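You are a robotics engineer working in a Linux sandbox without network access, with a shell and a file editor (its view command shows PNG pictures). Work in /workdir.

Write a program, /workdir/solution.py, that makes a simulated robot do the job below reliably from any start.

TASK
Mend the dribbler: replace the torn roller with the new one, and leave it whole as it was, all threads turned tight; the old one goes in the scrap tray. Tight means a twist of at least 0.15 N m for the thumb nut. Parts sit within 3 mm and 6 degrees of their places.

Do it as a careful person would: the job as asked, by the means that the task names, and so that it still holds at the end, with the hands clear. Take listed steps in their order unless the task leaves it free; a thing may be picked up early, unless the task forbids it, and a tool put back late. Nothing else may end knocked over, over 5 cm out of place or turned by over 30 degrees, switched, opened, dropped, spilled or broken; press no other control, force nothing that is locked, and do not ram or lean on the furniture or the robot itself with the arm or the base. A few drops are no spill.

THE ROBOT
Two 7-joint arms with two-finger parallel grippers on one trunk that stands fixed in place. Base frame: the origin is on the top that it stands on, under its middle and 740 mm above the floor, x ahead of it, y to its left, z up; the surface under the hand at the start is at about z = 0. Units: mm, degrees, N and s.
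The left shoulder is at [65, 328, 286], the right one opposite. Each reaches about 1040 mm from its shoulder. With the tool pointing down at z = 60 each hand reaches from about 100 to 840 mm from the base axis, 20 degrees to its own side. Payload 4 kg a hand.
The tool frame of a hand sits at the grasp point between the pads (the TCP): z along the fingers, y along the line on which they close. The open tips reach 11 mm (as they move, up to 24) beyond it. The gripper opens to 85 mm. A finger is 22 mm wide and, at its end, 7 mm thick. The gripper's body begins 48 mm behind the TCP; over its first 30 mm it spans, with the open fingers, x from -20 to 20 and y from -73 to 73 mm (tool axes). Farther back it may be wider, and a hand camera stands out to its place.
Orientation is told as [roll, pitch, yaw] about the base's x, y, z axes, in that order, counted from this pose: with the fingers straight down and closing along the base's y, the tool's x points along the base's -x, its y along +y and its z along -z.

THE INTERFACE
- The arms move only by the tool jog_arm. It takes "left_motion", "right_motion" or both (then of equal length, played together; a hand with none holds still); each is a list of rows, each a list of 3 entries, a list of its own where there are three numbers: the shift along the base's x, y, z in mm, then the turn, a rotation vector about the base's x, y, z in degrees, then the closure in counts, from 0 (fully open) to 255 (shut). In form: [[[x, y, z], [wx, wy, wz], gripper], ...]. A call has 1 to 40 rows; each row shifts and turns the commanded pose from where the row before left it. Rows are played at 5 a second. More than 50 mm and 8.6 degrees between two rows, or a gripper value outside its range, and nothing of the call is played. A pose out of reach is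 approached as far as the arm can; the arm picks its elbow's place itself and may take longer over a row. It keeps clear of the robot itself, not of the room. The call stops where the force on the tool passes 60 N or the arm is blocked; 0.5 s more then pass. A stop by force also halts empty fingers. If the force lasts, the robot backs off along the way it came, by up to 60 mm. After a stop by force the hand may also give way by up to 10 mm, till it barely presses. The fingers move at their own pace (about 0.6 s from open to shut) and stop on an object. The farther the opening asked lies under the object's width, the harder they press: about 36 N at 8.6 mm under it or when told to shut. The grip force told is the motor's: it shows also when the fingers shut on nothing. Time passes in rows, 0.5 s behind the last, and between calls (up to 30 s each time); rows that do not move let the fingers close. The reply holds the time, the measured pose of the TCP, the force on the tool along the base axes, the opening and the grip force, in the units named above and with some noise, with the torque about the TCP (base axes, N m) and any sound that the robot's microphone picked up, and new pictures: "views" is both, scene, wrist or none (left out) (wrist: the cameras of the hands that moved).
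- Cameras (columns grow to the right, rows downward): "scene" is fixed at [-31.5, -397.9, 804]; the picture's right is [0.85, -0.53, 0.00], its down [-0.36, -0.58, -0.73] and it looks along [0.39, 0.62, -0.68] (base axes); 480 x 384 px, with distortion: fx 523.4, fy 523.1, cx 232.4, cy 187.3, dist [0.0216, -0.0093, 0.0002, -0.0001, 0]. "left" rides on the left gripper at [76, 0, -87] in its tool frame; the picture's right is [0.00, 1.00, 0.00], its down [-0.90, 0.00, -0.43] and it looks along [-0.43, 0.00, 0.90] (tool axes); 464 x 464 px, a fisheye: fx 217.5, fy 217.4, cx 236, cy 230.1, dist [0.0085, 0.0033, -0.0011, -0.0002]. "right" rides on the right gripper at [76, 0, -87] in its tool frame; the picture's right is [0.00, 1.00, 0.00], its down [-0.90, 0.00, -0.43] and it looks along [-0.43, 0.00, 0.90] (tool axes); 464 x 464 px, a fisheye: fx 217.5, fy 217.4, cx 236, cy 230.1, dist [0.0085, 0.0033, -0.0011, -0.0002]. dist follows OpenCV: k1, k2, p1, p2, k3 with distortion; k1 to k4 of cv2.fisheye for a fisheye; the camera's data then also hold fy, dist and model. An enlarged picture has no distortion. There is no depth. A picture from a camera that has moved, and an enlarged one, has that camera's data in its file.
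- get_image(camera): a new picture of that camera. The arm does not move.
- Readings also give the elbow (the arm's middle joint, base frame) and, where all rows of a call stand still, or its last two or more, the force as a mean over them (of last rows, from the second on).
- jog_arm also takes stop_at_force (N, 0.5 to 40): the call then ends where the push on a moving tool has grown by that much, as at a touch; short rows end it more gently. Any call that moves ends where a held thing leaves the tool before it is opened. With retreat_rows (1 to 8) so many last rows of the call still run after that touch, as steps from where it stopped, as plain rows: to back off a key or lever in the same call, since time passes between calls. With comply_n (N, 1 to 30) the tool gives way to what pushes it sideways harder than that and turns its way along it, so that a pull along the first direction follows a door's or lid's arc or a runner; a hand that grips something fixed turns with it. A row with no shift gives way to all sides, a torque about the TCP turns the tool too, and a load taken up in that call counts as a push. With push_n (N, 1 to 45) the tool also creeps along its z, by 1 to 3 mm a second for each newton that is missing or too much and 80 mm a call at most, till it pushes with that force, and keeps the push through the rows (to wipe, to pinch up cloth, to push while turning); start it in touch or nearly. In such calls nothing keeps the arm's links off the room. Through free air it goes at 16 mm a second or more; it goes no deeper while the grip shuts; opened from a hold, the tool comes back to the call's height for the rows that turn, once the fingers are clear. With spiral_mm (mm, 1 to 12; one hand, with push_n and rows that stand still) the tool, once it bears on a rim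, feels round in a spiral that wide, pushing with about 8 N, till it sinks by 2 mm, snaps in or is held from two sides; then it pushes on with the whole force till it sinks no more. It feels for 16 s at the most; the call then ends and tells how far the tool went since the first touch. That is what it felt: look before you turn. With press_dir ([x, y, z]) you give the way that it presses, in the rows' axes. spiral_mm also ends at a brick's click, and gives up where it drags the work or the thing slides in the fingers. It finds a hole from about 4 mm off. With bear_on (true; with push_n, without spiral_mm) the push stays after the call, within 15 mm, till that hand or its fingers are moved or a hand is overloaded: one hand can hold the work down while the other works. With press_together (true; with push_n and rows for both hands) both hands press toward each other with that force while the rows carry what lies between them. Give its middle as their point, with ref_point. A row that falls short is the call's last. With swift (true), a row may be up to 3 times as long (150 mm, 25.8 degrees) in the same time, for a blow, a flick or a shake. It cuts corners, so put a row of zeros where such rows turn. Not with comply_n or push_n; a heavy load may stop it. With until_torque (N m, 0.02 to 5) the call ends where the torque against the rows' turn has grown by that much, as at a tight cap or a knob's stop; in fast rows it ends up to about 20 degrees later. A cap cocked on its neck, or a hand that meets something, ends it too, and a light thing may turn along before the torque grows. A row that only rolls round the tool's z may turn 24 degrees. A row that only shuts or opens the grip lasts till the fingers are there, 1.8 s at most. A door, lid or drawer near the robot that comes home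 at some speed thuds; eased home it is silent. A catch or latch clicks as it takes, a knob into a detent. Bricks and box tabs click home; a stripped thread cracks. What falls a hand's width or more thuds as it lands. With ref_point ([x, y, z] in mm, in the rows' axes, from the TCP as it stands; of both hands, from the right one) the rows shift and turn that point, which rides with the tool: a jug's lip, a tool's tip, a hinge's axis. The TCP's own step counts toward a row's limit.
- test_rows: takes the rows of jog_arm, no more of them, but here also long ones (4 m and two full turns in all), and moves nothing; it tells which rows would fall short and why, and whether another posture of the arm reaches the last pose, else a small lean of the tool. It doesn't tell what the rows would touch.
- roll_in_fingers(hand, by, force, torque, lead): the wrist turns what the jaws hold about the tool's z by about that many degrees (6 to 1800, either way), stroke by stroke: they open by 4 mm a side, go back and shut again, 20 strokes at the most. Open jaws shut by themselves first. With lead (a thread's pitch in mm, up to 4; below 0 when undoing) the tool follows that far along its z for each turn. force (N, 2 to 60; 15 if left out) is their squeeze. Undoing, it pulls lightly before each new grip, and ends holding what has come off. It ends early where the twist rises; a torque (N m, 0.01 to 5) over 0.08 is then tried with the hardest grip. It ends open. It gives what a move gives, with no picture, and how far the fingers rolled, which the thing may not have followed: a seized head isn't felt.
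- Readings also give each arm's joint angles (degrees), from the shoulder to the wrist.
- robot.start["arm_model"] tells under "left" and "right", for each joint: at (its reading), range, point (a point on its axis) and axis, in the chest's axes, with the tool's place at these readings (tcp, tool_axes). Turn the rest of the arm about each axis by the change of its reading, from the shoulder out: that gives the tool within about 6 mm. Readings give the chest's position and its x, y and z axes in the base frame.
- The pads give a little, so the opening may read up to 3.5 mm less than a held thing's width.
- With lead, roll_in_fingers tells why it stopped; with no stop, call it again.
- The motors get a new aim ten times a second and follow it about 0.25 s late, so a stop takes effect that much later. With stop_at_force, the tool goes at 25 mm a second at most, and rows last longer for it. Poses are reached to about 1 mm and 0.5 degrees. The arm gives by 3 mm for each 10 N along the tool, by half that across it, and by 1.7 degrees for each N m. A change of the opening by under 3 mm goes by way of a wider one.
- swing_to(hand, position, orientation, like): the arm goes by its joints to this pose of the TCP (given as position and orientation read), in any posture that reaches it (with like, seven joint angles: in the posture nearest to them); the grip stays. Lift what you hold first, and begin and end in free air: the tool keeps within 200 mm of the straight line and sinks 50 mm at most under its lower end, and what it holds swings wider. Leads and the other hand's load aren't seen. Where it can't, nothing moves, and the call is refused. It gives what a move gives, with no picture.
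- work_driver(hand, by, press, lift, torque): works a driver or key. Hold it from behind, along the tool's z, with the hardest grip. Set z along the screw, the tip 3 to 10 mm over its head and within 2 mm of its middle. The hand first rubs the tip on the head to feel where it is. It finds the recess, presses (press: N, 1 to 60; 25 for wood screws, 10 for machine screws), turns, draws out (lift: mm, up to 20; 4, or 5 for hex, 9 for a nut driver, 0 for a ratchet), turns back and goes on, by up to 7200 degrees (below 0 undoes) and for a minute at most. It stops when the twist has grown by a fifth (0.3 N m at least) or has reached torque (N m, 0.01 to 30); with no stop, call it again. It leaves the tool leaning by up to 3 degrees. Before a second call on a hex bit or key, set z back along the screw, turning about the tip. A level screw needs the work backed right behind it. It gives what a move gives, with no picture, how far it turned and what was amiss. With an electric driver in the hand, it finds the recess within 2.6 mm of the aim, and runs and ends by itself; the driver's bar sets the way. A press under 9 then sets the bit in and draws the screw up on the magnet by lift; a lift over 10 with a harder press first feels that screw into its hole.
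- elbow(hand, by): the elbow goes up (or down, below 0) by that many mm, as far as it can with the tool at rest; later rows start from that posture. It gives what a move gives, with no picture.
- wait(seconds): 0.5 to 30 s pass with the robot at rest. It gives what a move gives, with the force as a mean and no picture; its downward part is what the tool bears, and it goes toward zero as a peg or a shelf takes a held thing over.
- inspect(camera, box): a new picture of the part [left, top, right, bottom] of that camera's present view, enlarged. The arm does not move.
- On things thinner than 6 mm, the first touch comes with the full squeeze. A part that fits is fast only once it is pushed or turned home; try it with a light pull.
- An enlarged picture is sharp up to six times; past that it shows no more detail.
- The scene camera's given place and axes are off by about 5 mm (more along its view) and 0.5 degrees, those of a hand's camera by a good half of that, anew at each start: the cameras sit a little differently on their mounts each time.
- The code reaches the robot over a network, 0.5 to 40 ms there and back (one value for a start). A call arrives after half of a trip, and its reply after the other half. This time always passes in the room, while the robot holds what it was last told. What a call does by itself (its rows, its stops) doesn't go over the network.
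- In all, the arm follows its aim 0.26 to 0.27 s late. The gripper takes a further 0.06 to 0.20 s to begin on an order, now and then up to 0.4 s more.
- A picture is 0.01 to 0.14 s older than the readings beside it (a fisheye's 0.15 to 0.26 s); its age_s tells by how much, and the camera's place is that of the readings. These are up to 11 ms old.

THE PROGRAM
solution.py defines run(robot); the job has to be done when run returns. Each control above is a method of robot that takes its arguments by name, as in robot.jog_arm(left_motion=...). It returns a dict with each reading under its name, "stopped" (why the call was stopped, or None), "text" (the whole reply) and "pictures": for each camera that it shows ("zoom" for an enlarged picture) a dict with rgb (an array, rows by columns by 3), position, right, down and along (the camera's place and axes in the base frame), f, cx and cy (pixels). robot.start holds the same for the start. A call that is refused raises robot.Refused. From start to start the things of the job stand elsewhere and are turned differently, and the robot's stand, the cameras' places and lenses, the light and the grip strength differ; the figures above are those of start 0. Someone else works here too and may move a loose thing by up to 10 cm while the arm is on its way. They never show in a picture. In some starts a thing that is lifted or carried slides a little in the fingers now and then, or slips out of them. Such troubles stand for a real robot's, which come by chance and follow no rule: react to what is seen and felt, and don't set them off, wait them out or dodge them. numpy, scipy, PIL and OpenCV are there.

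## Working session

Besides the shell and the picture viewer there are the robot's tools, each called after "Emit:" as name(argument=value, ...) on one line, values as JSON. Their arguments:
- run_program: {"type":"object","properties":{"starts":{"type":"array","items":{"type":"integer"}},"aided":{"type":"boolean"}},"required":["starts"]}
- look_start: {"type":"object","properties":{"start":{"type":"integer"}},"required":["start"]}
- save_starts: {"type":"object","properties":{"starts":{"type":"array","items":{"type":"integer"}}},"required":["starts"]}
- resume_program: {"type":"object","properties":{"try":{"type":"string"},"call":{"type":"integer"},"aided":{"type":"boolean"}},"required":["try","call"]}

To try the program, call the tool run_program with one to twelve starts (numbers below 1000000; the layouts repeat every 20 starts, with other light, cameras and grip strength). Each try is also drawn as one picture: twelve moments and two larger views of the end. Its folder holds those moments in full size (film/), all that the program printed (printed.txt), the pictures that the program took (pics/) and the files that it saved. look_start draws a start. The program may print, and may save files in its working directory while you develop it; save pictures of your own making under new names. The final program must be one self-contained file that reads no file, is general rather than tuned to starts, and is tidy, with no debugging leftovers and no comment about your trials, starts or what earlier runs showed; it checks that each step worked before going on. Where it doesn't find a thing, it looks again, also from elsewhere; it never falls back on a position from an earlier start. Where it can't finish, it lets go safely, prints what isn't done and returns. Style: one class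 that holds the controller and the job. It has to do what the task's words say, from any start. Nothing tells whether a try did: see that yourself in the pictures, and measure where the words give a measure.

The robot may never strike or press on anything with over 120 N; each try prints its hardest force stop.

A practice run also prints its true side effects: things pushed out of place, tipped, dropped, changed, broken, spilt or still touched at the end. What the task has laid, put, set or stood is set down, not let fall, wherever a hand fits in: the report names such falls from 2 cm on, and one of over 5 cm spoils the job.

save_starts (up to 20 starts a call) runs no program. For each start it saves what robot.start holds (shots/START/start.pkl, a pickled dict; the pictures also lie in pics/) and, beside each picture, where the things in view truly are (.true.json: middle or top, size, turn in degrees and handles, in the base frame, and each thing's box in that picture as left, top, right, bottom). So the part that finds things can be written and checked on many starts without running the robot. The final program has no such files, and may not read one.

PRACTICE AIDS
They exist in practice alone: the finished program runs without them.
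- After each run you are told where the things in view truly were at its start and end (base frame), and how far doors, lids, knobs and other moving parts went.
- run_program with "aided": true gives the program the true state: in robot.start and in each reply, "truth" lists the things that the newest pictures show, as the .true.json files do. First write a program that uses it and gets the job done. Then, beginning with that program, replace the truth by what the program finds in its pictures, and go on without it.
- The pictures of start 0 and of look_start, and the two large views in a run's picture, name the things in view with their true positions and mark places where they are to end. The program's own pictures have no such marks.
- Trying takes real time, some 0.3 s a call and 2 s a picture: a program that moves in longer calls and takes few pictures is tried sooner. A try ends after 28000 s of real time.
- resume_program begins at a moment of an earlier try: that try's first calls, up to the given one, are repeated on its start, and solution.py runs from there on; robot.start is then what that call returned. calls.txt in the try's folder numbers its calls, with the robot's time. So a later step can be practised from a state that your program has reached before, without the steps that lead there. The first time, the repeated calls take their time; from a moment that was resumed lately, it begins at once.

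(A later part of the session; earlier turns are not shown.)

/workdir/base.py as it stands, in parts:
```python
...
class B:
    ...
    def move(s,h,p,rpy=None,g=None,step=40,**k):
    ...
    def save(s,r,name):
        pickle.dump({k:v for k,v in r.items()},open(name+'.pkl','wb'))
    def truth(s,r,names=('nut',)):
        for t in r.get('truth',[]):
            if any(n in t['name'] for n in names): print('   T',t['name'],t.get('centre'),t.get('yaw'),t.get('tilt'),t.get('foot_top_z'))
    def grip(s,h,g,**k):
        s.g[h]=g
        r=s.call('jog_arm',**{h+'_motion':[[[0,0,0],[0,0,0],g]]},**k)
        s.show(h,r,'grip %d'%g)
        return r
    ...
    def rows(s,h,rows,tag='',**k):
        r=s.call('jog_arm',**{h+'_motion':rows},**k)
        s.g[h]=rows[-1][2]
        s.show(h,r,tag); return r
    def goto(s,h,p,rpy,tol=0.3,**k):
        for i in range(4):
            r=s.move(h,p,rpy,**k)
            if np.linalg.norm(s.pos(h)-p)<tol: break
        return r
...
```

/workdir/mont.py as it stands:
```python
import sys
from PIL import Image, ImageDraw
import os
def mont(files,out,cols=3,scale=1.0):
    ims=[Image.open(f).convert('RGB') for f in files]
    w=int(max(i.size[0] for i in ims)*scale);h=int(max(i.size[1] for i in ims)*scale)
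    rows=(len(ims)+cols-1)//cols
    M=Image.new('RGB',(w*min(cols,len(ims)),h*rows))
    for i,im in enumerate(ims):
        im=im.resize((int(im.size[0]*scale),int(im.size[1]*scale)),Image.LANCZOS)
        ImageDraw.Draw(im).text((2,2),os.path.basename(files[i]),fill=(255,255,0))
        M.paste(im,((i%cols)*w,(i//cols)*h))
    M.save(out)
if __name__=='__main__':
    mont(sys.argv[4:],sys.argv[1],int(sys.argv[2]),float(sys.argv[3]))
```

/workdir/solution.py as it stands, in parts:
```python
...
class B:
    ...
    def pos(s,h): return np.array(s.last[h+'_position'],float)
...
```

```bash
cd /workdir; cat runs/004*/printed.txt | grep -v "146.0, 62"
```

```text
 1.8 [300.6, 400.0, 331.0] [0.0, 0.0, 0.0] F [-0.3, 0.8, -0.42] M [0.0, 0.0, -0.01] w 85.3 0.1 j 95.1 133.0 
 4.1 [371.6, 55.0, 139.5] [0.0, 0.2, -0.1] F [0.43, 0.37, -0.28] M [0.0, 0.02, -0.01] w 30.1 0.0 j 38.5 117.4 
 5.2 [373.1, 53.3, 140.3] [0.0, 0.2, -0.1] F [0.29, -0.13, -0.02] M [0.01, 0.01, 0.0] w 30.1 0.1 j 38.3 117.6 
 6.4 [371.2, 53.7, 140.1] [0.0, -0.5, 0.4] F [0.13, -0.09, -0.04] M [0.02, 0.0, 0.03] w 30.1 0.0 j 39.5 118.0 
 7.5 [372.3, 53.4, 140.2] [-0.1, 0.2, -0.1] F [-0.05, -0.19, -0.09] M [-0.04, 0.0, 0.01] w 30.1 0.0 j 39.1 118.2 
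[1, 0, 0] 8.4 [372.5, 54.2, 140.0] [-0.1, 0.2, -0.1] F [0.3, -0.6, 0.5] M [-0.04, -0.02, -0.01] w 30.1 0.0 j 39.2 118.2 
[1, 0, 0] 9.4 [373.3, 53.9, 140.0] [-0.1, 0.2, -0.1] F [-0.5, 0.3, 0.3] M [0.01, 0.01, 0.03] w 30.1 0.1 j 39.1 118.3 
[-1, 0, 0] 10.3 [373.0, 52.9, 140.0] [-0.1, 0.2, -0.1] F [0.1, -0.8, -0.4] M [0.0, 0.01, 0.01] w 30.1 0.0 j 39.0 118.3 
[-1, 0, 0] 11.2 [371.5, 52.6, 139.9] [-0.1, 0.2, -0.1] F [0.3, 0.4, 0.2] M [0.01, -0.01, 0.01] w 30.1 0.0 j 39.1 118.1 
[0, 0.5, 0] 12.2 [372.2, 53.4, 140.0] [-0.1, 0.2, -0.1] F [0.2, -0.2, -0.4] M [0.05, 0.04, -0.03] w 30.1 0.1 j 39.1 118.1 
[0, 0.5, 0] 13.1 [371.3, 53.8, 139.9] [-0.1, 0.2, -0.1] F [-0.3, -0.4, -0.6] M [-0.01, -0.02, 0.0] w 30.1 0.2 j 39.2 118.0 
[0, -0.5, 0] 14.1 [371.4, 53.8, 140.0] [-0.1, 0.2, -0.1] F [-0.3, 0.1, 0.4] M [0.01, -0.01, -0.01] w 30.1 0.1 j 39.2 118.0 
[0, -0.5, 0] 15.0 [372.1, 53.5, 139.7] [-0.1, 0.2, -0.1] F [0.4, -0.1, 0.5] M [0.01, 0.01, 0.02] w 30.1 0.1 j 39.1 118.1 
[0, 0, -20] 15.9 [372.7, 52.5, 121.3] [-0.2, 0.2, -0.1] F [-0.4, 0.5, 0.3] M [0.02, 0.0, 0.01] w 30.1 0.0 j 39.2 117.7 
[0, 0, 20] 16.9 [372.8, 53.0, 140.6] [-0.1, 0.2, -0.1] F [0.5, 0.4, 0.0] M [0.01, 0.02, 0.02] w 30.1 0.1 j 38.8 118.0 
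[20, 0, 0] 17.8 [391.7, 53.2, 139.8] [-0.1, 0.2, -0.1] F [-0.5, -0.1, 0.9] M [-0.02, 0.01, -0.02] w 30.1 0.0 j 37.4 119.8 
[-20, 0, 0] 18.7 [371.4, 52.8, 139.2] [-0.1, 0.1, -0.1] F [0.5, -0.3, -0.5] M [-0.02, -0.03, -0.03] w 30.1 0.1 j 38.7 117.7 
[0, 0, 0] 19.7 [371.5, 52.8, 138.9] [-0.1, 0.2, -0.1] F [-0.22, -0.2, -0.08] M [0.02, -0.01, -0.01] w 30.1 0.0 j 38.7 117.7 
roll 21.3 [370.8, 53.9, 139.8] [-0.2, 0.1, -90.4] F [-0.5, -0.3, -1.0] M [0.0, -0.02, 0.02] w 30.1 0.1 j 80.9 69.3 
roll 23.1 [371.7, 52.9, 140.1] [-0.2, 0.2, 179.6] F [0.4, -0.1, -0.6] M [0.05, 0.05, 0.01] w 30.1 0.2 j 92.4 0.9 
roll 25.2 [371.9, 53.0, 140.0] [-0.1, 0.1, 89.7] F [0.1, -0.1, 0.3] M [0.01, 0.03, -0.01] w 30.1 0.1 j 91.5 -85.7 
 26.5 [372.8, 54.3, 100.6] [-0.1, 0.0, 90.0] F [-0.2, -0.02, -0.48] M [0.0, 0.02, 0.0] w 30.1 0.1 j 91.8 -85.4 
 27.6 [371.5, 53.8, 99.5] [-0.1, 0.1, 90.0] F [-0.2, -0.01, 0.01] M [-0.01, 0.03, -0.02] w 30.1 0.1 j 92.0 -85.3 
 28.8 [372.5, 54.3, 100.6] [0.4, -0.2, 90.0] F [0.34, -0.13, 0.11] M [0.03, -0.03, 0.01] w 30.1 0.0 j 91.5 -85.2 
 29.9 [371.4, 54.0, 99.4] [-0.1, 0.1, 90.0] F [0.03, 0.05, 0.13] M [0.0, 0.01, 0.02] w 30.1 0.0 j 92.0 -85.3 
 31.9 [371.7, 54.2, 83.4] [-0.1, 0.1, 90.0] F [0.03, 0.21, -0.05] M [-0.02, -0.03, 0.0] w 30.1 0.1 j 92.0 -85.0 
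grip 255 32.8 [372.0, 54.2, 83.5] [-0.1, 0.1, 90.0] F [0.75, 0.16, 0.41] M [-0.01, 0.01, -0.01] w 24.1 35.6 j 92.0 -85.0 
turn 34.2 [371.7, 54.1, 83.5] [0.1, 0.3, 150.4] F [-0.2, 1.0, 0.2] M [-0.04, -0.05, 0.01] w 24.1 35.8 j 86.2 -38.0 
turn 38.5 [372.2, 54.2, 83.9] [-0.2, 0.0, 30.2] F [0.86, -0.48, -0.03] M [-0.05, 0.0, 0.01] w 24.1 35.9 j 18.2 117.0 
pull 39.9 [372.2, 54.2, 84.0] [-0.2, 0.0, 30.2] F [0.68, 0.87, -5.02] M [-0.04, -0.01, 0.01] w 24.1 35.7 j 18.2 116.9 
   T thumb nut [372.0, 54.0, 63.0] -150.0 0 [56.0, 70.0]
back 45.6 [371.9, 53.5, 84.3] [-0.2, 0.1, 89.9] F [0.4, 0.1, -0.4] M [0.07, -0.01, 0.02] w 30.8 0.0 j 85.8 -98.6 
grip 255 46.5 [371.9, 53.4, 84.0] [-0.2, 0.1, 89.9] F [-0.67, -0.78, 0.03] M [-0.02, -0.03, -0.01] w 24.1 35.8 j 85.8 -98.7 
turn 47.7 [372.6, 53.8, 83.9] [0.0, 0.1, 150.2] F [-0.8, 0.4, 0.7] M [-0.09, -0.02, 0.05] w 24.1 36.0 j 63.9 -65.2 
turn 52.4 [371.4, 53.9, 84.8] [-0.3, 0.4, 30.4] F [-1.77, -2.0, -0.02] M [-0.1, -0.04, -0.01] w 24.1 36.0 j 17.7 116.6 
pull 53.7 [371.4, 53.9, 84.8] [-0.3, 0.4, 30.2] F [0.21, 0.57, -5.46] M [-0.06, -0.04, 0.01] w 24.1 36.3 j 17.8 116.4 
   T thumb nut [372.0, 54.0, 63.0] 150.0 0 [56.0, 70.0]
back 59.5 [371.9, 55.0, 84.8] [-0.2, 0.3, 90.0] F [0.3, -0.6, 0.2] M [0.0, 0.01, 0.03] w 30.9 0.0 j 88.0 -95.9 
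grip 255 60.4 [372.0, 54.9, 84.9] [-0.2, 0.3, 90.0] F [0.37, -0.09, -0.05] M [-0.01, 0.01, -0.03] w 23.8 35.5 j 88.0 -95.9 
turn 61.6 [371.1, 54.5, 84.8] [0.0, 0.0, 150.4] F [-1.4, 0.8, 1.6] M [0.01, 0.09, -0.05] w 23.8 35.7 j 68.2 -60.3 
turn 66.2 [372.7, 54.6, 85.2] [-0.2, -0.1, 30.2] F [1.4, -1.7, 2.11] M [-0.14, -0.14, 0.04] w 23.8 35.7 j 17.6 116.1 
pull 67.5 [372.7, 54.6, 85.2] [-0.1, -0.2, 30.2] F [3.52, 0.9, -2.26] M [-0.12, -0.16, 0.07] w 23.8 35.6 j 17.6 116.0 
   T thumb nut [372.0, 54.0, 64.0] 89.0 0 [57.0, 71.0]
back 73.5 [371.9, 54.9, 84.8] [-0.3, -0.1, 90.2] F [0.3, 0.5, 1.1] M [-0.02, 0.01, 0.01] w 30.7 0.0 j 88.1 -95.1 
grip 255 74.4 [371.9, 54.8, 84.9] [-0.3, -0.1, 90.2] F [-0.49, 0.26, 0.4] M [0.03, 0.0, -0.02] w 23.9 35.6 j 88.0 -95.2 
turn 75.6 [371.4, 54.5, 84.9] [0.0, 0.0, 150.5] F [-0.6, -0.1, 0.6] M [-0.04, -0.05, -0.02] w 23.9 35.3 j 68.1 -60.4 
turn 80.2 [372.5, 54.5, 85.6] [-0.1, 0.0, 30.2] F [-0.26, -0.54, 0.18] M [-0.11, -0.06, 0.02] w 23.9 35.9 j 17.1 115.5 
pull 81.6 [372.5, 54.4, 85.7] [-0.1, 0.0, 30.2] F [0.2, 1.16, -5.14] M [-0.09, -0.08, 0.0] w 23.9 35.9 j 17.1 115.4 
   T thumb nut [372.0, 54.0, 65.0] 29.0 0 [58.0, 72.0]
back 87.2 [372.2, 54.0, 85.0] [-0.3, 0.2, 90.2] F [-0.6, -0.1, -0.5] M [-0.01, 0.04, -0.03] w 30.5 0.1 j 89.4 -93.2 
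grip 255 88.4 [371.9, 54.0, 85.1] [-0.2, 0.2, 90.2] F [-0.83, 0.0, 0.07] M [0.03, 0.05, -0.03] w 24.1 35.7 j 89.3 -93.3 
turn 89.6 [371.9, 54.0, 85.1] [0.1, 0.1, 150.2] F [-0.9, 1.1, 0.2] M [0.05, 0.07, -0.03] w 24.1 35.7 j 71.1 -57.0 
turn 94.2 [371.9, 54.0, 85.7] [-0.2, -0.1, 30.1] F [-1.04, 0.65, -3.26] M [0.02, 0.01, 0.02] w 24.1 35.7 j 15.5 111.9 
pull 95.5 [371.9, 54.0, 85.7] [-0.2, -0.1, 30.1] F [-0.04, 0.74, -5.75] M [0.03, 0.01, 0.03] w 24.1 35.8 j 15.5 111.9 
   T thumb nut [372.0, 54.0, 65.0] -32.0 0 [58.0, 72.0]
back 101.2 [371.3, 55.1, 87.0] [-0.5, 0.0, 89.9] F [-0.3, 0.7, 0.7] M [-0.04, 0.01, 0.0] w 30.9 0.0 j 89.2 -94.3 
grip 255 102.1 [371.9, 54.5, 87.3] [0.0, 0.1, 90.0] F [0.75, 0.19, 0.77] M [0.01, 0.0, -0.02] w 24.2 35.9 j 88.7 -94.3 
turn 103.3 [371.6, 54.4, 87.3] [0.0, 0.3, 150.4] F [0.1, 0.6, 3.6] M [-0.03, -0.05, 0.0] w 24.2 35.5 j 70.2 -58.5 
turn 107.9 [372.2, 54.4, 87.8] [-0.1, 0.2, 30.2] F [-0.5, -0.5, 2.26] M [-0.01, 0.05, -0.03] w 24.2 35.5 j 17.0 115.8 
pull 109.3 [372.2, 54.4, 87.8] [-0.1, 0.2, 30.2] F [0.24, 0.62, -2.58] M [-0.02, 0.0, 0.01] w 24.2 35.9 j 17.0 115.7 
   T thumb nut [372.0, 54.0, 66.0] -93.0 0 [59.0, 73.0]
back 115.2 [371.7, 55.5, 86.8] [-0.2, 0.3, 90.1] F [0.6, 0.2, 0.0] M [0.02, -0.01, 0.0] w 31.0 0.1 j 88.9 -94.5 
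grip 255 116.1 [372.0, 55.0, 86.7] [-0.1, 0.3, 90.1] F [-0.23, -0.3, 0.03] M [-0.02, 0.02, -0.01] w 24.0 35.6 j 88.8 -94.5 
turn 117.3 [371.3, 54.5, 86.6] [0.1, 0.1, 150.2] F [-0.3, 0.1, -0.5] M [-0.03, -0.04, 0.0] w 24.0 35.7 j 70.2 -58.6 
turn 121.9 [372.7, 54.6, 87.2] [-0.1, -0.2, 30.2] F [1.69, 1.39, -0.09] M [-0.03, -0.04, -0.02] w 24.0 36.2 j 16.6 114.4 
pull 123.2 [372.6, 54.6, 87.2] [-0.2, -0.2, 30.1] F [3.26, 2.64, -3.97] M [-0.08, -0.12, 0.01] w 24.0 36.4 j 16.6 114.3 
   T thumb nut [372.0, 54.0, 67.0] -154.0 0 [60.0, 74.0]
back 129.2 [370.9, 54.4, 87.1] [-0.3, 0.0, 89.9] F [0.2, -0.5, -0.1] M [0.05, 0.01, 0.02] w 30.7 0.0 j 87.1 -97.4 
grip 255 130.4 [371.9, 54.4, 86.9] [-0.3, 0.0, 89.9] F [1.58, 0.34, -0.17] M [0.05, -0.01, 0.0] w 24.4 35.2 j 87.0 -97.4 
turn 131.6 [371.5, 54.2, 87.0] [0.0, 0.2, 150.2] F [1.1, 0.0, 0.7] M [-0.03, -0.09, 0.02] w 24.4 36.2 j 66.0 -63.6 
turn 136.2 [372.1, 54.2, 87.9] [-0.2, 0.0, 29.9] F [0.01, -0.13, -0.29] M [-0.01, 0.0, 0.01] w 24.4 36.2 j 17.6 116.0 
pull 137.6 [372.2, 54.2, 90.0] [-0.2, 0.0, 29.9] F [0.44, -0.01, -0.4] M [-0.01, 0.0, -0.01] w 24.4 35.5 j 17.5 116.1 
   T thumb nut [372.0, 54.0, 70.0] 146.0 0 [63.0, 77.0]
```

```bash
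cd /workdir; cat base.py > solution.py; cat >> solution.py <<'E'
def run(robot):
    b=B(robot); h='right'; b.g[h]=255
    b.move(h,[372,54,110])
    r=robot.inspect(camera='right',box=[170,230,300,360]); b.save(r,'nuthand')
    b.move(h,[260,0,110],[0,0,0])
    b.move(h,[260,0,38])
    r=b.move(h,[260,0,20],stop_at_force=3,step=2,views='wrist'); b.truth(r)
    b.grip(h,140)
    r=b.move(h,[260,0,110],views='wrist'); b.truth(r)
    b.move(h,[372,146,110],[0,0,-130],g=162)
    b.move(h,[372,146,100],[0,0,-268])
    b.move(h,[372,146,82],stop_at_force=6,step=4)
    for k in range(10):
        r=b.rows(h,[[Z,Z,255]]*4+[[Z,[0,0,24],255]]*13+[[[0,0,2.7],Z,255]]+[[Z,Z,255]]*3,'turn')
        if r['right_mean force'][2]>-2: break
        b.rows(h,[[[0,0,-2],Z,255],[Z,Z,162],[Z,Z,162],[Z,Z,162]]+[[Z,[0,0,-24],162]]*13,'back')
    b.move(h,[372,146,110])
    r=robot.inspect(camera='right',box=[170,230,300,360]); b.save(r,'nuthand2')
    b.move(h,[260,50,110],[0,0,0])
    b.move(h,[260,50,38])
    r=b.move(h,[260,50,20],stop_at_force=3,step=2,views='wrist'); b.truth(r)
    b.grip(h,140)
    b.move(h,[260,50,110])
    b.move(h,[360,100,110],[0,0,0],g=110)
    r=robot.inspect(camera='right',box=[130,150,340,360]); b.save(r,'nonuts')
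    b.move(h,[360,100,81],stop_at_force=6,step=4)
    b.grip(h,255)
    r=robot.inspect(camera='right',box=[110,150,360,400]); b.save(r,'bridgegrip')
    r=b.move(h,[360,100,115],step=5); b.truth(r,['bridge'])
    r=robot.inspect(camera='right',box=[110,150,360,400]); b.save(r,'bridgeup')
    b.move(h,[240,150,115])
    b.move(h,[240,150,45])
    r=b.move(h,[240,150,20],stop_at_force=3,step=2,views='wrist'); b.truth(r,['bridge'])
    b.grip(h,110)
    r=b.move(h,[240,150,120]); 
    r=robot.inspect(camera='right',box=[110,150,360,400]); b.save(r,'bridgedown')
    b.move(h,[390,100,110],g=0)
    r=robot.inspect(camera='right',box=[120,100,350,330]); b.save(r,'open0')
    b.move(h,[360,100,110],[0,0,-90])
    r=robot.inspect(camera='right',box=[120,130,350,360]); b.save(r,'open1')
E
```

```text
(no output)
```

Emit:
resume_program(try="004_start0", call=66, aided=true)

```text
start 0: the program ran to its end; ended at 195 s after 35 calls; force stops 0; side effects: none; picture: runs/005_start0/film.png
truly, at the start (base frame, mm): new roller middle [471.0, 82.0, 9.0], turned 40.0 degrees; bearing bridge middle [360.0, 100.0, 58.0], turned -90.0 degrees; thumb nut middle [372.0, 146.0, 62.0], turned -90.0 degrees; thumb nut middle [372.0, 54.0, 62.0], turned -90.0 degrees; torn roller middle [349.0, 100.0, 40.0], turned -90.0 degrees; scrap top [445.0, -135.0, 4.0], turned -90.0 degrees; roller rest middle [300.0, -90.0, 6.0], turned -90.0 degrees; scrap tray middle [445.0, -135.0, 15.0], turned -90.0 degrees; leaflet middle [612.0, 301.0, 133.0], turned -91.0 degrees
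truly, at the end (base frame, mm): new roller middle [471.0, 82.0, 9.0], turned 40.0 degrees; bearing bridge middle [359.0, 99.0, 58.0], turned -90.0 degrees; thumb nut middle [372.0, 146.0, 63.0], turned -153.0 degrees; thumb nut middle [261.0, -1.0, 7.0], turned 116.0 degrees; torn roller middle [349.0, 100.0, 40.0], turned -90.0 degrees; scrap top [445.0, -135.0, 4.0], turned -90.0 degrees; roller rest middle [300.0, -90.0, 6.0], turned -90.0 degrees; scrap tray middle [445.0, -135.0, 15.0], turned -90.0 degrees; leaflet middle [612.0, 301.0, 133.0], turned -91.0 degrees
-0.9, 43.9] F [-1.15, 1.59, -5.87] M [0.01, -0.02, 0.01] w 0.0 29.8 j 27.6 128.4 stopped in row 3 (right hand): the held thing left the tool; the comma
 167.6 [260.8, 49.3, 110.1] [-0.2, 0.0, -0.2] F [-0.49, -0.31, -0.18] M [-0.01, 0.03, 0.03] w 0.0 28.5 j 21.8 68.2 
 169.0 [257.6, 51.0, 36.5] [-0.2, 0.0, -0.1] F [-0.02, 0.25, -1.07] M [-0.02, 0.0, 0.02] w 0.0 28.6 j 25.7 62.5 
 171.4 [261.7, 50.0, 23.9] [-0.2, 0.0, -0.1] F [0.1, -0.7, 0.1] M [0.01, 0.01, -0.01] w 0.0 28.8 j 25.5 61.7 stopped in row 10 (right hand): the force on the tool changed by as mu
   T thumb nut [372.0, 146.0, 63.0] -153.0 0 [56.0, 70.0]
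   T thumb nut [261.0, -1.0, 7.0] 116.0 0 [0.0, 14.0]
grip 140 172.6 [261.7, 50.0, 23.8] [-0.2, 0.0, -0.1] F [0.02, 0.1, 0.23] M [0.02, 0.03, 0.01] w 38.7 0.0 j 25.5 61.7 
 174.1 [261.5, 49.0, 110.7] [-0.2, 0.0, -0.1] F [0.23, -0.24, 0.43] M [-0.01, -0.01, 0.0] w 38.7 0.1 j 21.7 68.5 
 175.7 [360.4, 100.0, 110.4] [-0.2, 0.0, -0.1] F [0.92, 0.42, -0.06] M [0.0, 0.0, -0.01] w 49.0 0.1 j 22.7 83.9 
 177.9 [359.0, 100.4, 84.8] [-0.2, 0.0, -0.1] F [-0.6, -0.7, 0.3] M [0.0, 0.03, -0.01] w 49.0 0.0 j 23.2 82.6 stopped in row 9 (right hand): the force on the tool changed by as muc
grip 255 179.0 [358.9, 100.6, 84.8] [-0.3, 0.0, -0.1] F [-0.24, 0.11, 0.32] M [-0.03, 0.05, 0.0] w 30.1 35.3 j 23.2 82.7 
 181.4 [361.3, 101.3, 118.6] [0.3, -0.3, -0.2] F [0.98, 1.59, -6.41] M [0.02, 0.04, 0.0] w 0.0 28.5 j 22.6 84.4 stopped in row 9 (right hand): the held thing left the tool; the comma
   T bearing bridge [359.0, 99.0, 58.0] -90.0 0 [46.0, 71.0]
 183.2 [239.6, 150.2, 115.3] [0.2, -0.2, -0.1] F [-0.61, 0.2, 0.11] M [0.0, 0.04, -0.02] w 0.0 28.8 j 36.3 69.2 
 184.5 [240.8, 149.7, 44.9] [0.2, -0.2, -0.1] F [-0.01, 0.13, -0.45] M [-0.02, 0.02, -0.01] w 0.0 29.1 j 37.7 66.0 
 187.6 [238.8, 150.6, 23.7] [0.1, -0.2, -0.1] F [-0.5, -0.1, 0.5] M [-0.01, 0.0, -0.01] w 0.0 29.0 j 38.3 64.5 stopped in row 13 (right hand): the force on the tool changed by as mu
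   T bearing bridge [359.0, 99.0, 58.0] -90.0 0 [46.0, 71.0]
grip 110 188.8 [238.9, 150.7, 23.9] [0.2, -0.2, -0.1] F [-0.04, 0.19, 0.15] M [0.01, 0.0, 0.01] w 48.5 0.0 j 38.2 64.5 
 190.3 [239.2, 148.4, 119.6] [0.2, -0.2, -0.1] F [-0.07, -0.06, 0.81] M [0.0, 0.0, 0.01] w 48.5 0.0 j 36.1 69.5 
 192.1 [389.8, 101.6, 111.1] [0.2, -0.2, -0.1] F [0.57, -0.18, 0.29] M [-0.01, 0.02, -0.01] w 85.2 0.1 j 21.9 88.7 
 195.4 [361.2, 98.8, 109.1] [0.2, 0.1, -90.1] F [-0.18, -0.04, 0.13] M [0.03, 0.01, -0.02] w 85.2 0.0 j 29.0 4.5
```

```bash
cd /workdir; ls runs/005*; head -22 runs/005*/printed.txt
```

```text
bridgedown.pkl
bridgegrip.pkl
bridgeup.pkl
calls.txt
film
film.png
nonuts.pkl
nuthand.pkl
nuthand2.pkl
open0.pkl
open1.pkl
pics
printed.txt
solution.py
 138.8 [372.2, 54.7, 109.8] [-0.2, 0.0, 29.9] F [-0.01, -0.18, -0.31] M [0.05, -0.01, 0.01] w 23.8 35.8 j 17.2 117.3 
 140.5 [258.1, 1.3, 110.6] [0.3, 0.2, 0.3] F [-0.86, -0.35, -0.56] M [0.01, -0.01, -0.02] w 23.8 35.8 j 18.8 76.2 
 141.8 [260.7, -0.3, 38.7] [0.3, 0.2, 0.4] F [0.28, 0.34, -1.58] M [0.0, -0.01, 0.05] w 23.8 35.5 j 24.1 68.8 
 143.9 [261.2, -1.5, 27.3] [0.4, 0.2, 0.3] F [-0.3, 0.0, -0.1] M [-0.02, 0.01, 0.0] w 23.8 35.7 j 24.8 67.5 stopped in row 7 (right hand): the force on the tool changed by as muc
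   T thumb nut [372.0, 146.0, 62.0] -90.0 0 [55.0, 69.0]
   T thumb nut [261.0, -1.0, 7.0] 116.0 0 [0.0, 14.0]
grip 140 144.8 [261.2, -1.5, 27.2] [0.4, 0.2, 0.3] F [0.06, 0.17, 0.15] M [0.01, 0.03, 0.04] w 38.8 0.1 j 24.8 67.5 
 146.3 [260.7, 1.2, 110.3] [0.4, 0.2, 0.4] F [-0.06, 0.24, 0.64] M [0.03, 0.02, -0.01] w 38.8 0.2 j 18.8 77.2 
   T thumb nut [372.0, 146.0, 62.0] -90.0 0 [55.0, 69.0]
   T thumb nut [261.0, -1.0, 7.0] 116.0 0 [0.0, 14.0]
 150.7 [370.2, 144.0, 109.7] [-0.1, -0.2, -130.2] F [0.6, 0.5, -0.29] M [-0.02, -0.03, 0.02] w 30.9 0.0 j 44.3 -20.7 
 155.2 [371.6, 145.0, 100.8] [-0.2, 0.0, 91.9] F [0.09, -0.05, -0.09] M [-0.01, -0.01, 0.0] w 30.9 0.1 j 62.9 -137.7 
 157.2 [372.4, 146.1, 82.3] [-0.2, 0.0, 92.0] F [0.21, -0.26, -0.16] M [-0.02, 0.02, -0.02] w 30.9 0.2 j 62.8 -137.4 
turn 164.4 [371.9, 146.1, 83.1] [-0.3, 0.0, 44.1] F [-1.92, -1.94, -0.59] M [-0.06, -0.02, -0.01] w 24.1 36.0 j 27.3 127.2 
 165.5 [375.2, 149.8, 117.5] [-0.5, -0.9, 43.9] F [-1.15, 1.59, -5.87] M [0.01, -0.02, 0.01] w 0.0 29.8 j 27.6 128.4 stopped in row 3 (right hand): the held thing left the tool; the comma
 167.6 [260.8, 49.3, 110.1] [-0.2, 0.0, -0.2] F [-0.49, -0.31, -0.18] M [-0.01, 0.03, 0.03] w 0.0 28.5 j 21.8 68.2 
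 169.0 [257.6, 51.0, 36.5] [-0.2, 0.0, -0.1] F [-0.02, 0.25, -1.07] M [-0.02, 0.0, 0.02] w 0.0 28.6 j 25.7 62.5 
 171.4 [261.7, 50.0, 23.9] [-0.2, 0.0, -0.1] F [0.1, -0.7, 0.1] M [0.01, 0.01, -0.01] w 0.0 28.8 j 25.5 61.7 stopped in row 10 (right hand): the force on the tool changed by as mu
   T thumb nut [372.0, 146.0, 63.0] -153.0 0 [56.0, 70.0]
   T thumb nut [261.0, -1.0, 7.0] 116.0 0 [0.0, 14.0]
grip 140 172.6 [261.7, 50.0, 23.8] [-0.2, 0.0, -0.1] F [0.02, 0.1, 0.23] M [0.02, 0.03, 0.01] w 38.7 0.0 j 25.5 61.7 
 174.1 [261.5, 49.0, 110.7] [-0.2, 0.0, -0.1] F [0.23, -0.24, 0.43] M [-0.01, -0.01, 0.0] w 38.7 0.1 j 21.7 68.5 
```

```bash
cd /workdir; python3 - <<'E'
s=open('solution.py').read()
old=s[s.index("    for k in range(10):"):s.index("    b.move(h,[372,146,110])\n")]
new='''    for k in range(10):
        z=b.pos(h)[2]
        r=b.rows(h,[[Z,Z,255]]*4+[[Z,[0,0,24],255]]*13+[[[0,0,4.7],Z,255]]+[[Z,Z,255]]*2,'turn')
        if b.pos(h)[2]-z>3: break
        b.rows(h,[[[0,0,-4],Z,255],[Z,Z,162],[Z,Z,162],[Z,Z,162]]+[[Z,[0,0,-24],162]]*13,'back')
'''
open('solution.py','w').write(s.replace(old,new))
E
```

```text
(no output)
```

Emit:
resume_program(try="004_start0", call=66, aided=true)

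```text
start 0: the program ran to its end; ended at 272 s after 47 calls; force stops 0; side effects: none; picture: runs/006_start0/film.png
truly, at the start (base frame, mm): new roller middle [471.0, 82.0, 9.0], turned 40.0 degrees; bearing bridge middle [360.0, 100.0, 58.0], turned -90.0 degrees; thumb nut middle [372.0, 146.0, 62.0], turned -90.0 degrees; thumb nut middle [372.0, 54.0, 62.0], turned -90.0 degrees; torn roller middle [349.0, 100.0, 40.0], turned -90.0 degrees; scrap top [445.0, -135.0, 4.0], turned -90.0 degrees; roller rest middle [300.0, -90.0, 6.0], turned -90.0 degrees; scrap tray middle [445.0, -135.0, 15.0], turned -90.0 degrees; leaflet middle [612.0, 301.0, 133.0], turned -91.0 degrees
truly, at the end (base frame, mm): new roller middle [471.0, 82.0, 9.0], turned 40.0 degrees; bearing bridge middle [240.0, 149.0, 13.0], turned -90.0 degrees; thumb nut middle [259.0, 50.0, 7.0], turned -116.0 degrees; thumb nut middle [261.0, -1.0, 7.0], turned 116.0 degrees; torn roller middle [349.0, 100.0, 40.0], turned -90.0 degrees; scrap top [445.0, -135.0, 4.0], turned -90.0 degrees; roller rest middle [300.0, -90.0, 6.0], turned -90.0 degrees; scrap tray middle [445.0, -135.0, 15.0], turned -90.0 degrees; leaflet middle [612.0, 301.0, 133.0], turned -91.0 degrees
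 [0.4, -0.4, -0.9] M [0.0, 0.0, -0.01] w 31.4 0.0 j 86.9 -108.1 
turn 241.2 [372.2, 147.0, 91.9] [0.3, 0.1, 43.8] F [0.31, -0.74, -0.23] M [-0.03, -0.04, -0.01] w 24.0 35.9 j 28.6 130.9 
 242.3 [371.9, 145.9, 109.8] [0.4, 0.1, 43.8] F [0.37, -0.43, 0.3] M [0.0, -0.02, -0.02] w 24.0 36.0 j 28.4 131.7 
 244.5 [261.8, 49.7, 110.1] [-0.3, -0.2, 0.2] F [-0.1, -0.3, -0.45] M [0.0, 0.01, 0.01] w 24.0 35.7 j 25.4 75.0 
 245.8 [258.9, 50.8, 39.0] [-0.3, -0.2, 0.2] F [0.14, 0.26, -1.18] M [-0.01, 0.01, 0.01] w 24.0 36.0 j 29.7 68.7 
 247.9 [259.6, 49.7, 27.7] [-0.3, -0.2, 0.2] F [0.1, -1.0, -0.2] M [-0.01, 0.01, 0.01] w 24.0 35.9 j 30.2 67.9 stopped in row 8 (right hand): the force on the tool changed by as muc
   T thumb nut [259.0, 50.0, 7.0] -116.0 0 [0.0, 14.0]
   T thumb nut [261.0, -1.0, 7.0] 116.0 0 [0.0, 14.0]
grip 140 249.0 [259.6, 49.7, 27.7] [-0.3, -0.2, 0.2] F [0.23, 0.06, -0.19] M [0.0, 0.0, -0.01] w 38.8 0.0 j 30.2 67.9 
 250.6 [259.4, 48.3, 110.6] [-0.3, -0.2, 0.2] F [0.15, 0.04, 0.77] M [-0.02, -0.01, 0.0] w 38.8 0.0 j 25.7 75.3 
 252.1 [361.7, 101.0, 108.3] [0.1, 0.2, -0.2] F [0.88, 0.0, 0.2] M [0.0, -0.02, 0.0] w 49.0 0.1 j 25.7 89.7 
 254.4 [359.9, 101.3, 81.9] [0.1, 0.2, -0.1] F [-0.18, 0.14, -0.13] M [0.01, 0.03, 0.02] w 49.0 0.0 j 26.0 87.7 
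grip 255 256.1 [359.9, 100.9, 82.0] [0.0, 0.2, -0.2] F [0.08, -0.11, 0.09] M [0.05, 0.0, -0.02] w 29.9 36.1 j 25.9 87.7 
 258.5 [359.6, 101.3, 113.4] [0.0, 0.2, -0.2] F [-0.01, -0.16, -0.15] M [-0.04, 0.02, -0.03] w 29.9 35.7 j 25.6 89.3 
   T bearing bridge [360.0, 101.0, 90.0] -90.0 0 [77.0, 103.0]
 260.2 [239.6, 149.8, 113.9] [0.0, 0.2, -0.2] F [-0.1, 0.09, -0.24] M [0.0, 0.0, -0.02] w 29.9 35.9 j 39.0 74.5 
 261.6 [239.1, 150.9, 46.7] [0.0, 0.2, -0.2] F [0.24, 0.08, -1.03] M [0.01, 0.02, 0.0] w 29.9 35.9 j 41.0 71.1 
 263.7 [240.7, 148.3, 35.9] [0.0, 0.2, -0.2] F [0.5, 0.3, 1.6] M [0.01, 0.02, 0.01] w 29.9 35.7 j 40.9 70.7 stopped in row 8 (right hand): the force on the tool changed by as muc
   T bearing bridge [240.0, 148.0, 13.0] -90.0 0 [0.0, 25.0]
grip 110 264.9 [240.7, 148.4, 35.9] [0.0, 0.2, -0.2] F [0.26, 0.15, 0.1] M [0.0, -0.01, -0.02] w 48.7 0.1 j 40.9 70.7 
 266.4 [240.2, 150.0, 119.5] [0.0, 0.2, -0.2] F [-0.36, -0.46, 0.4] M [0.0, 0.03, -0.02] w 48.7 0.1 j 39.3 75.5 
 268.2 [389.8, 99.8, 107.6] [0.0, 0.2, -0.2] F [0.65, -0.12, 0.26] M [-0.01, -0.02, 0.0] w 85.2 0.0 j 24.4 93.4 
 271.5 [359.8, 100.3, 113.5] [0.0, 0.2, -89.8] F [0.13, -0.28, -0.18] M [0.02, 0.04, 0.0] w 85.2 0.1 j 34.5 12.2
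```

```bash
cd /workdir; sed -n 13,32p runs/006*/printed.txt;  cd runs/006*/pics; python3 ../../../mont.py /workdir/pics/m.png 3 1.3 $(ls *_zoom.png | tail -7)
```

```text
 157.1 [372.5, 146.5, 83.6] [0.0, 0.0, 92.2] F [-0.25, 0.15, -0.11] M [0.02, 0.01, 0.01] w 30.9 0.1 j 62.6 -137.3 
turn 164.3 [372.4, 146.2, 84.3] [0.1, 0.1, 44.3] F [-2.16, -1.38, -5.19] M [0.05, 0.04, 0.06] w 24.4 35.8 j 27.0 127.7 
back 170.2 [372.1, 146.9, 83.3] [0.1, -0.1, 91.9] F [-0.3, 0.5, 0.3] M [-0.04, 0.01, -0.01] w 30.9 0.0 j 86.9 -107.6 
turn 177.0 [372.6, 146.5, 83.6] [0.3, 0.1, 44.2] F [-3.5, -2.96, -7.26] M [-0.14, -0.08, -0.02] w 23.2 35.7 j 27.7 129.4 
back 183.1 [373.2, 147.3, 84.7] [0.0, 0.0, 92.0] F [0.4, -0.4, -0.3] M [0.01, -0.02, -0.02] w 31.4 0.1 j 88.0 -105.9 
turn 189.8 [372.5, 146.6, 84.9] [0.0, 0.1, 43.9] F [-0.21, 1.31, -9.54] M [0.01, -0.03, 0.0] w 23.5 35.9 j 28.9 130.9 
back 195.9 [373.2, 146.8, 85.5] [0.1, -0.1, 91.6] F [-0.2, -0.1, 1.0] M [-0.04, 0.0, 0.0] w 31.0 0.0 j 85.7 -109.5 
turn 202.6 [372.9, 146.4, 85.9] [0.2, 0.1, 43.9] F [-0.15, 0.8, -6.95] M [0.02, -0.02, 0.03] w 24.0 35.1 j 28.5 130.6 
back 208.7 [373.5, 147.5, 85.7] [0.1, 0.0, 91.9] F [-0.5, -0.2, 0.4] M [-0.02, 0.02, -0.02] w 30.9 0.3 j 87.9 -105.9 
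turn 215.7 [373.0, 147.0, 86.4] [0.0, -0.1, 43.8] F [0.1, 0.98, -9.79] M [0.03, -0.06, 0.01] w 23.4 35.6 j 29.8 132.3 
back 222.0 [372.8, 146.9, 85.9] [0.0, 0.0, 91.9] F [-0.4, 0.0, 0.4] M [0.0, -0.04, 0.02] w 31.1 0.0 j 85.4 -109.7 
turn 228.6 [372.2, 146.2, 87.4] [0.0, 0.2, 43.8] F [-1.73, -1.71, -8.23] M [0.01, 0.05, 0.01] w 23.8 36.7 j 27.6 128.5 
back 234.5 [372.9, 148.1, 87.4] [0.1, 0.1, 91.9] F [0.4, -0.4, -0.9] M [0.0, 0.0, -0.01] w 31.4 0.0 j 86.9 -108.1 
turn 241.2 [372.2, 147.0, 91.9] [0.3, 0.1, 43.8] F [0.31, -0.74, -0.23] M [-0.03, -0.04, -0.01] w 24.0 35.9 j 28.6 130.9 
 242.3 [371.9, 145.9, 109.8] [0.4, 0.1, 43.8] F [0.37, -0.43, 0.3] M [0.0, -0.02, -0.02] w 24.0 36.0 j 28.4 131.7 
 244.5 [261.8, 49.7, 110.1] [-0.3, -0.2, 0.2] F [-0.1, -0.3, -0.45] M [0.0, 0.01, 0.01] w 24.0 35.7 j 25.4 75.0 
 245.8 [258.9, 50.8, 39.0] [-0.3, -0.2, 0.2] F [0.14, 0.26, -1.18] M [-0.01, 0.01, 0.01] w 24.0 36.0 j 29.7 68.7 
 247.9 [259.6, 49.7, 27.7] [-0.3, -0.2, 0.2] F [0.1, -1.0, -0.2] M [-0.01, 0.01, 0.01] w 24.0 35.9 j 30.2 67.9 stopped in row 8 (right hand): the force on the tool changed by as muc
   T thumb nut [259.0, 50.0, 7.0] -116.0 0 [0.0, 14.0]
   T thumb nut [261.0, -1.0, 7.0] 116.0 0 [0.0, 14.0]
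```

View /workdir/pics/m.png

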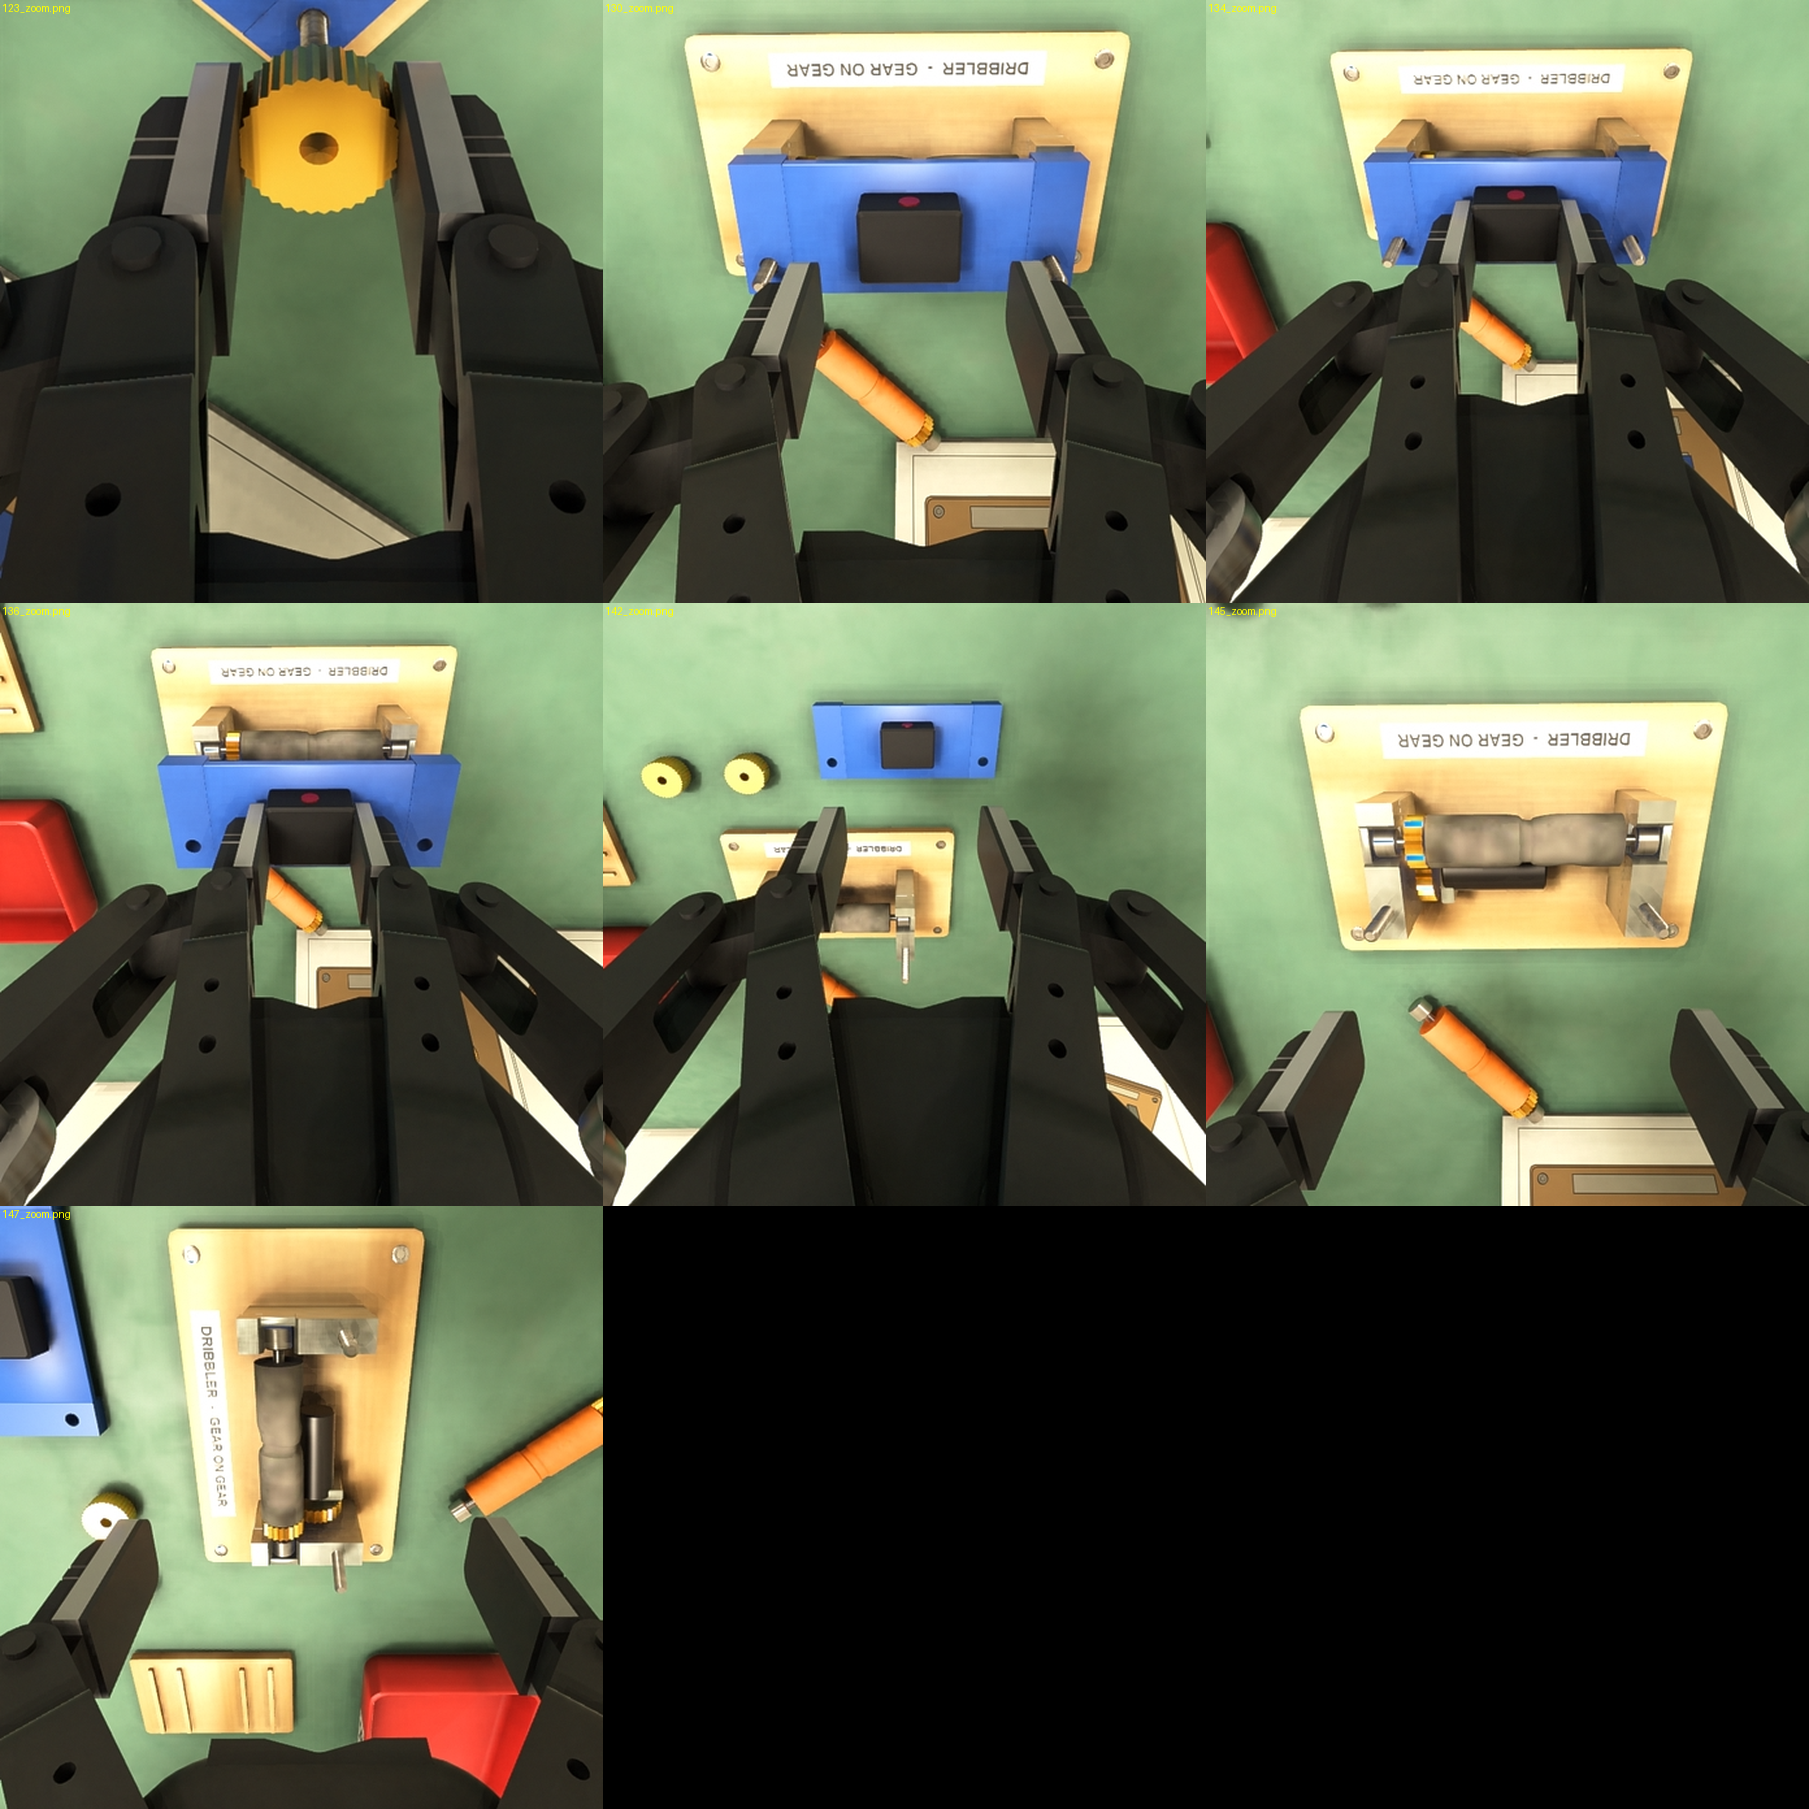

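```bash
cd /workdir; tail -3 runs/006*/calls.txt; cat base.py > solution.py; cat >> solution.py <<'E'
def run(robot):
    b=B(robot); h='right'; b.g[h]=0
    def zoom(name,box):
        r=robot.inspect(camera='right',box=box); b.save(r,name); return r
    b.move(h,[349,100,100],[0,0,-90],g=150)
    b.move(h,[349,100,56],stop_at_force=6,step=4)
    b.grip(h,255)
    zoom('oldgrip',[130,150,340,360])
    r=b.move(h,[349,100,110],step=10); b.truth(r,['roller'])
    zoom('oldup',[130,150,340,360])
    b.move(h,[445,-135,110],[0,0,-90])
    b.move(h,[445,-135,45])
    r=b.move(h,[445,-135,15],stop_at_force=3,step=2,views='wrist'); b.truth(r,['roller'])
    b.grip(h,150)
    b.move(h,[445,-135,120],g=150,views='wrist')
    b.move(h,[360,100,110],[0,0,-90],g=0)
    zoom('empty1',[186,170,286,270])
    b.move(h,[385,75,60+20],[0,0,0],g=0)
    zoom('empty2',[160,130,310,280])
    b.move(h,[300,100,110],[0,0,0],g=0)
    b.move(h,[290,100,80],[0,-30,0],g=0)
    zoom('empty3',[160,190,310,340])
    b.move(h,[380,100,130],[0,0,0],g=0)
    b.move(h,[471,82,130],[0,0,40],g=150)
    zoom('newabove',[160,170,310,320])
    b.move(h,[471,82,50])
    b.move(h,[471,82,25],stop_at_force=6,step=4)
    b.grip(h,255)
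    r=b.move(h,[471,82,110]); b.truth(r,['roller'])
    zoom('newup',[130,150,340,360])
    b.move(h,[349,100,110],[0,0,-90])
    zoom('newover',[130,150,340,360])
    b.goto(h,[349,100,75],[0,0,-90],tol=0.6)
    zoom('newover2',[130,150,340,360])
    r=b.move(h,[349,100,50],stop_at_force=4,step=2,views='wrist'); b.truth(r,['roller'])
    b.grip(h,150)
    r=b.move(h,[360,100,110],[0,0,-90],views='wrist'); b.truth(r,['roller'])
E
```

```text
111 268.2 s inspect
112 271.5 s jog_arm
113 271.5 s inspect
```

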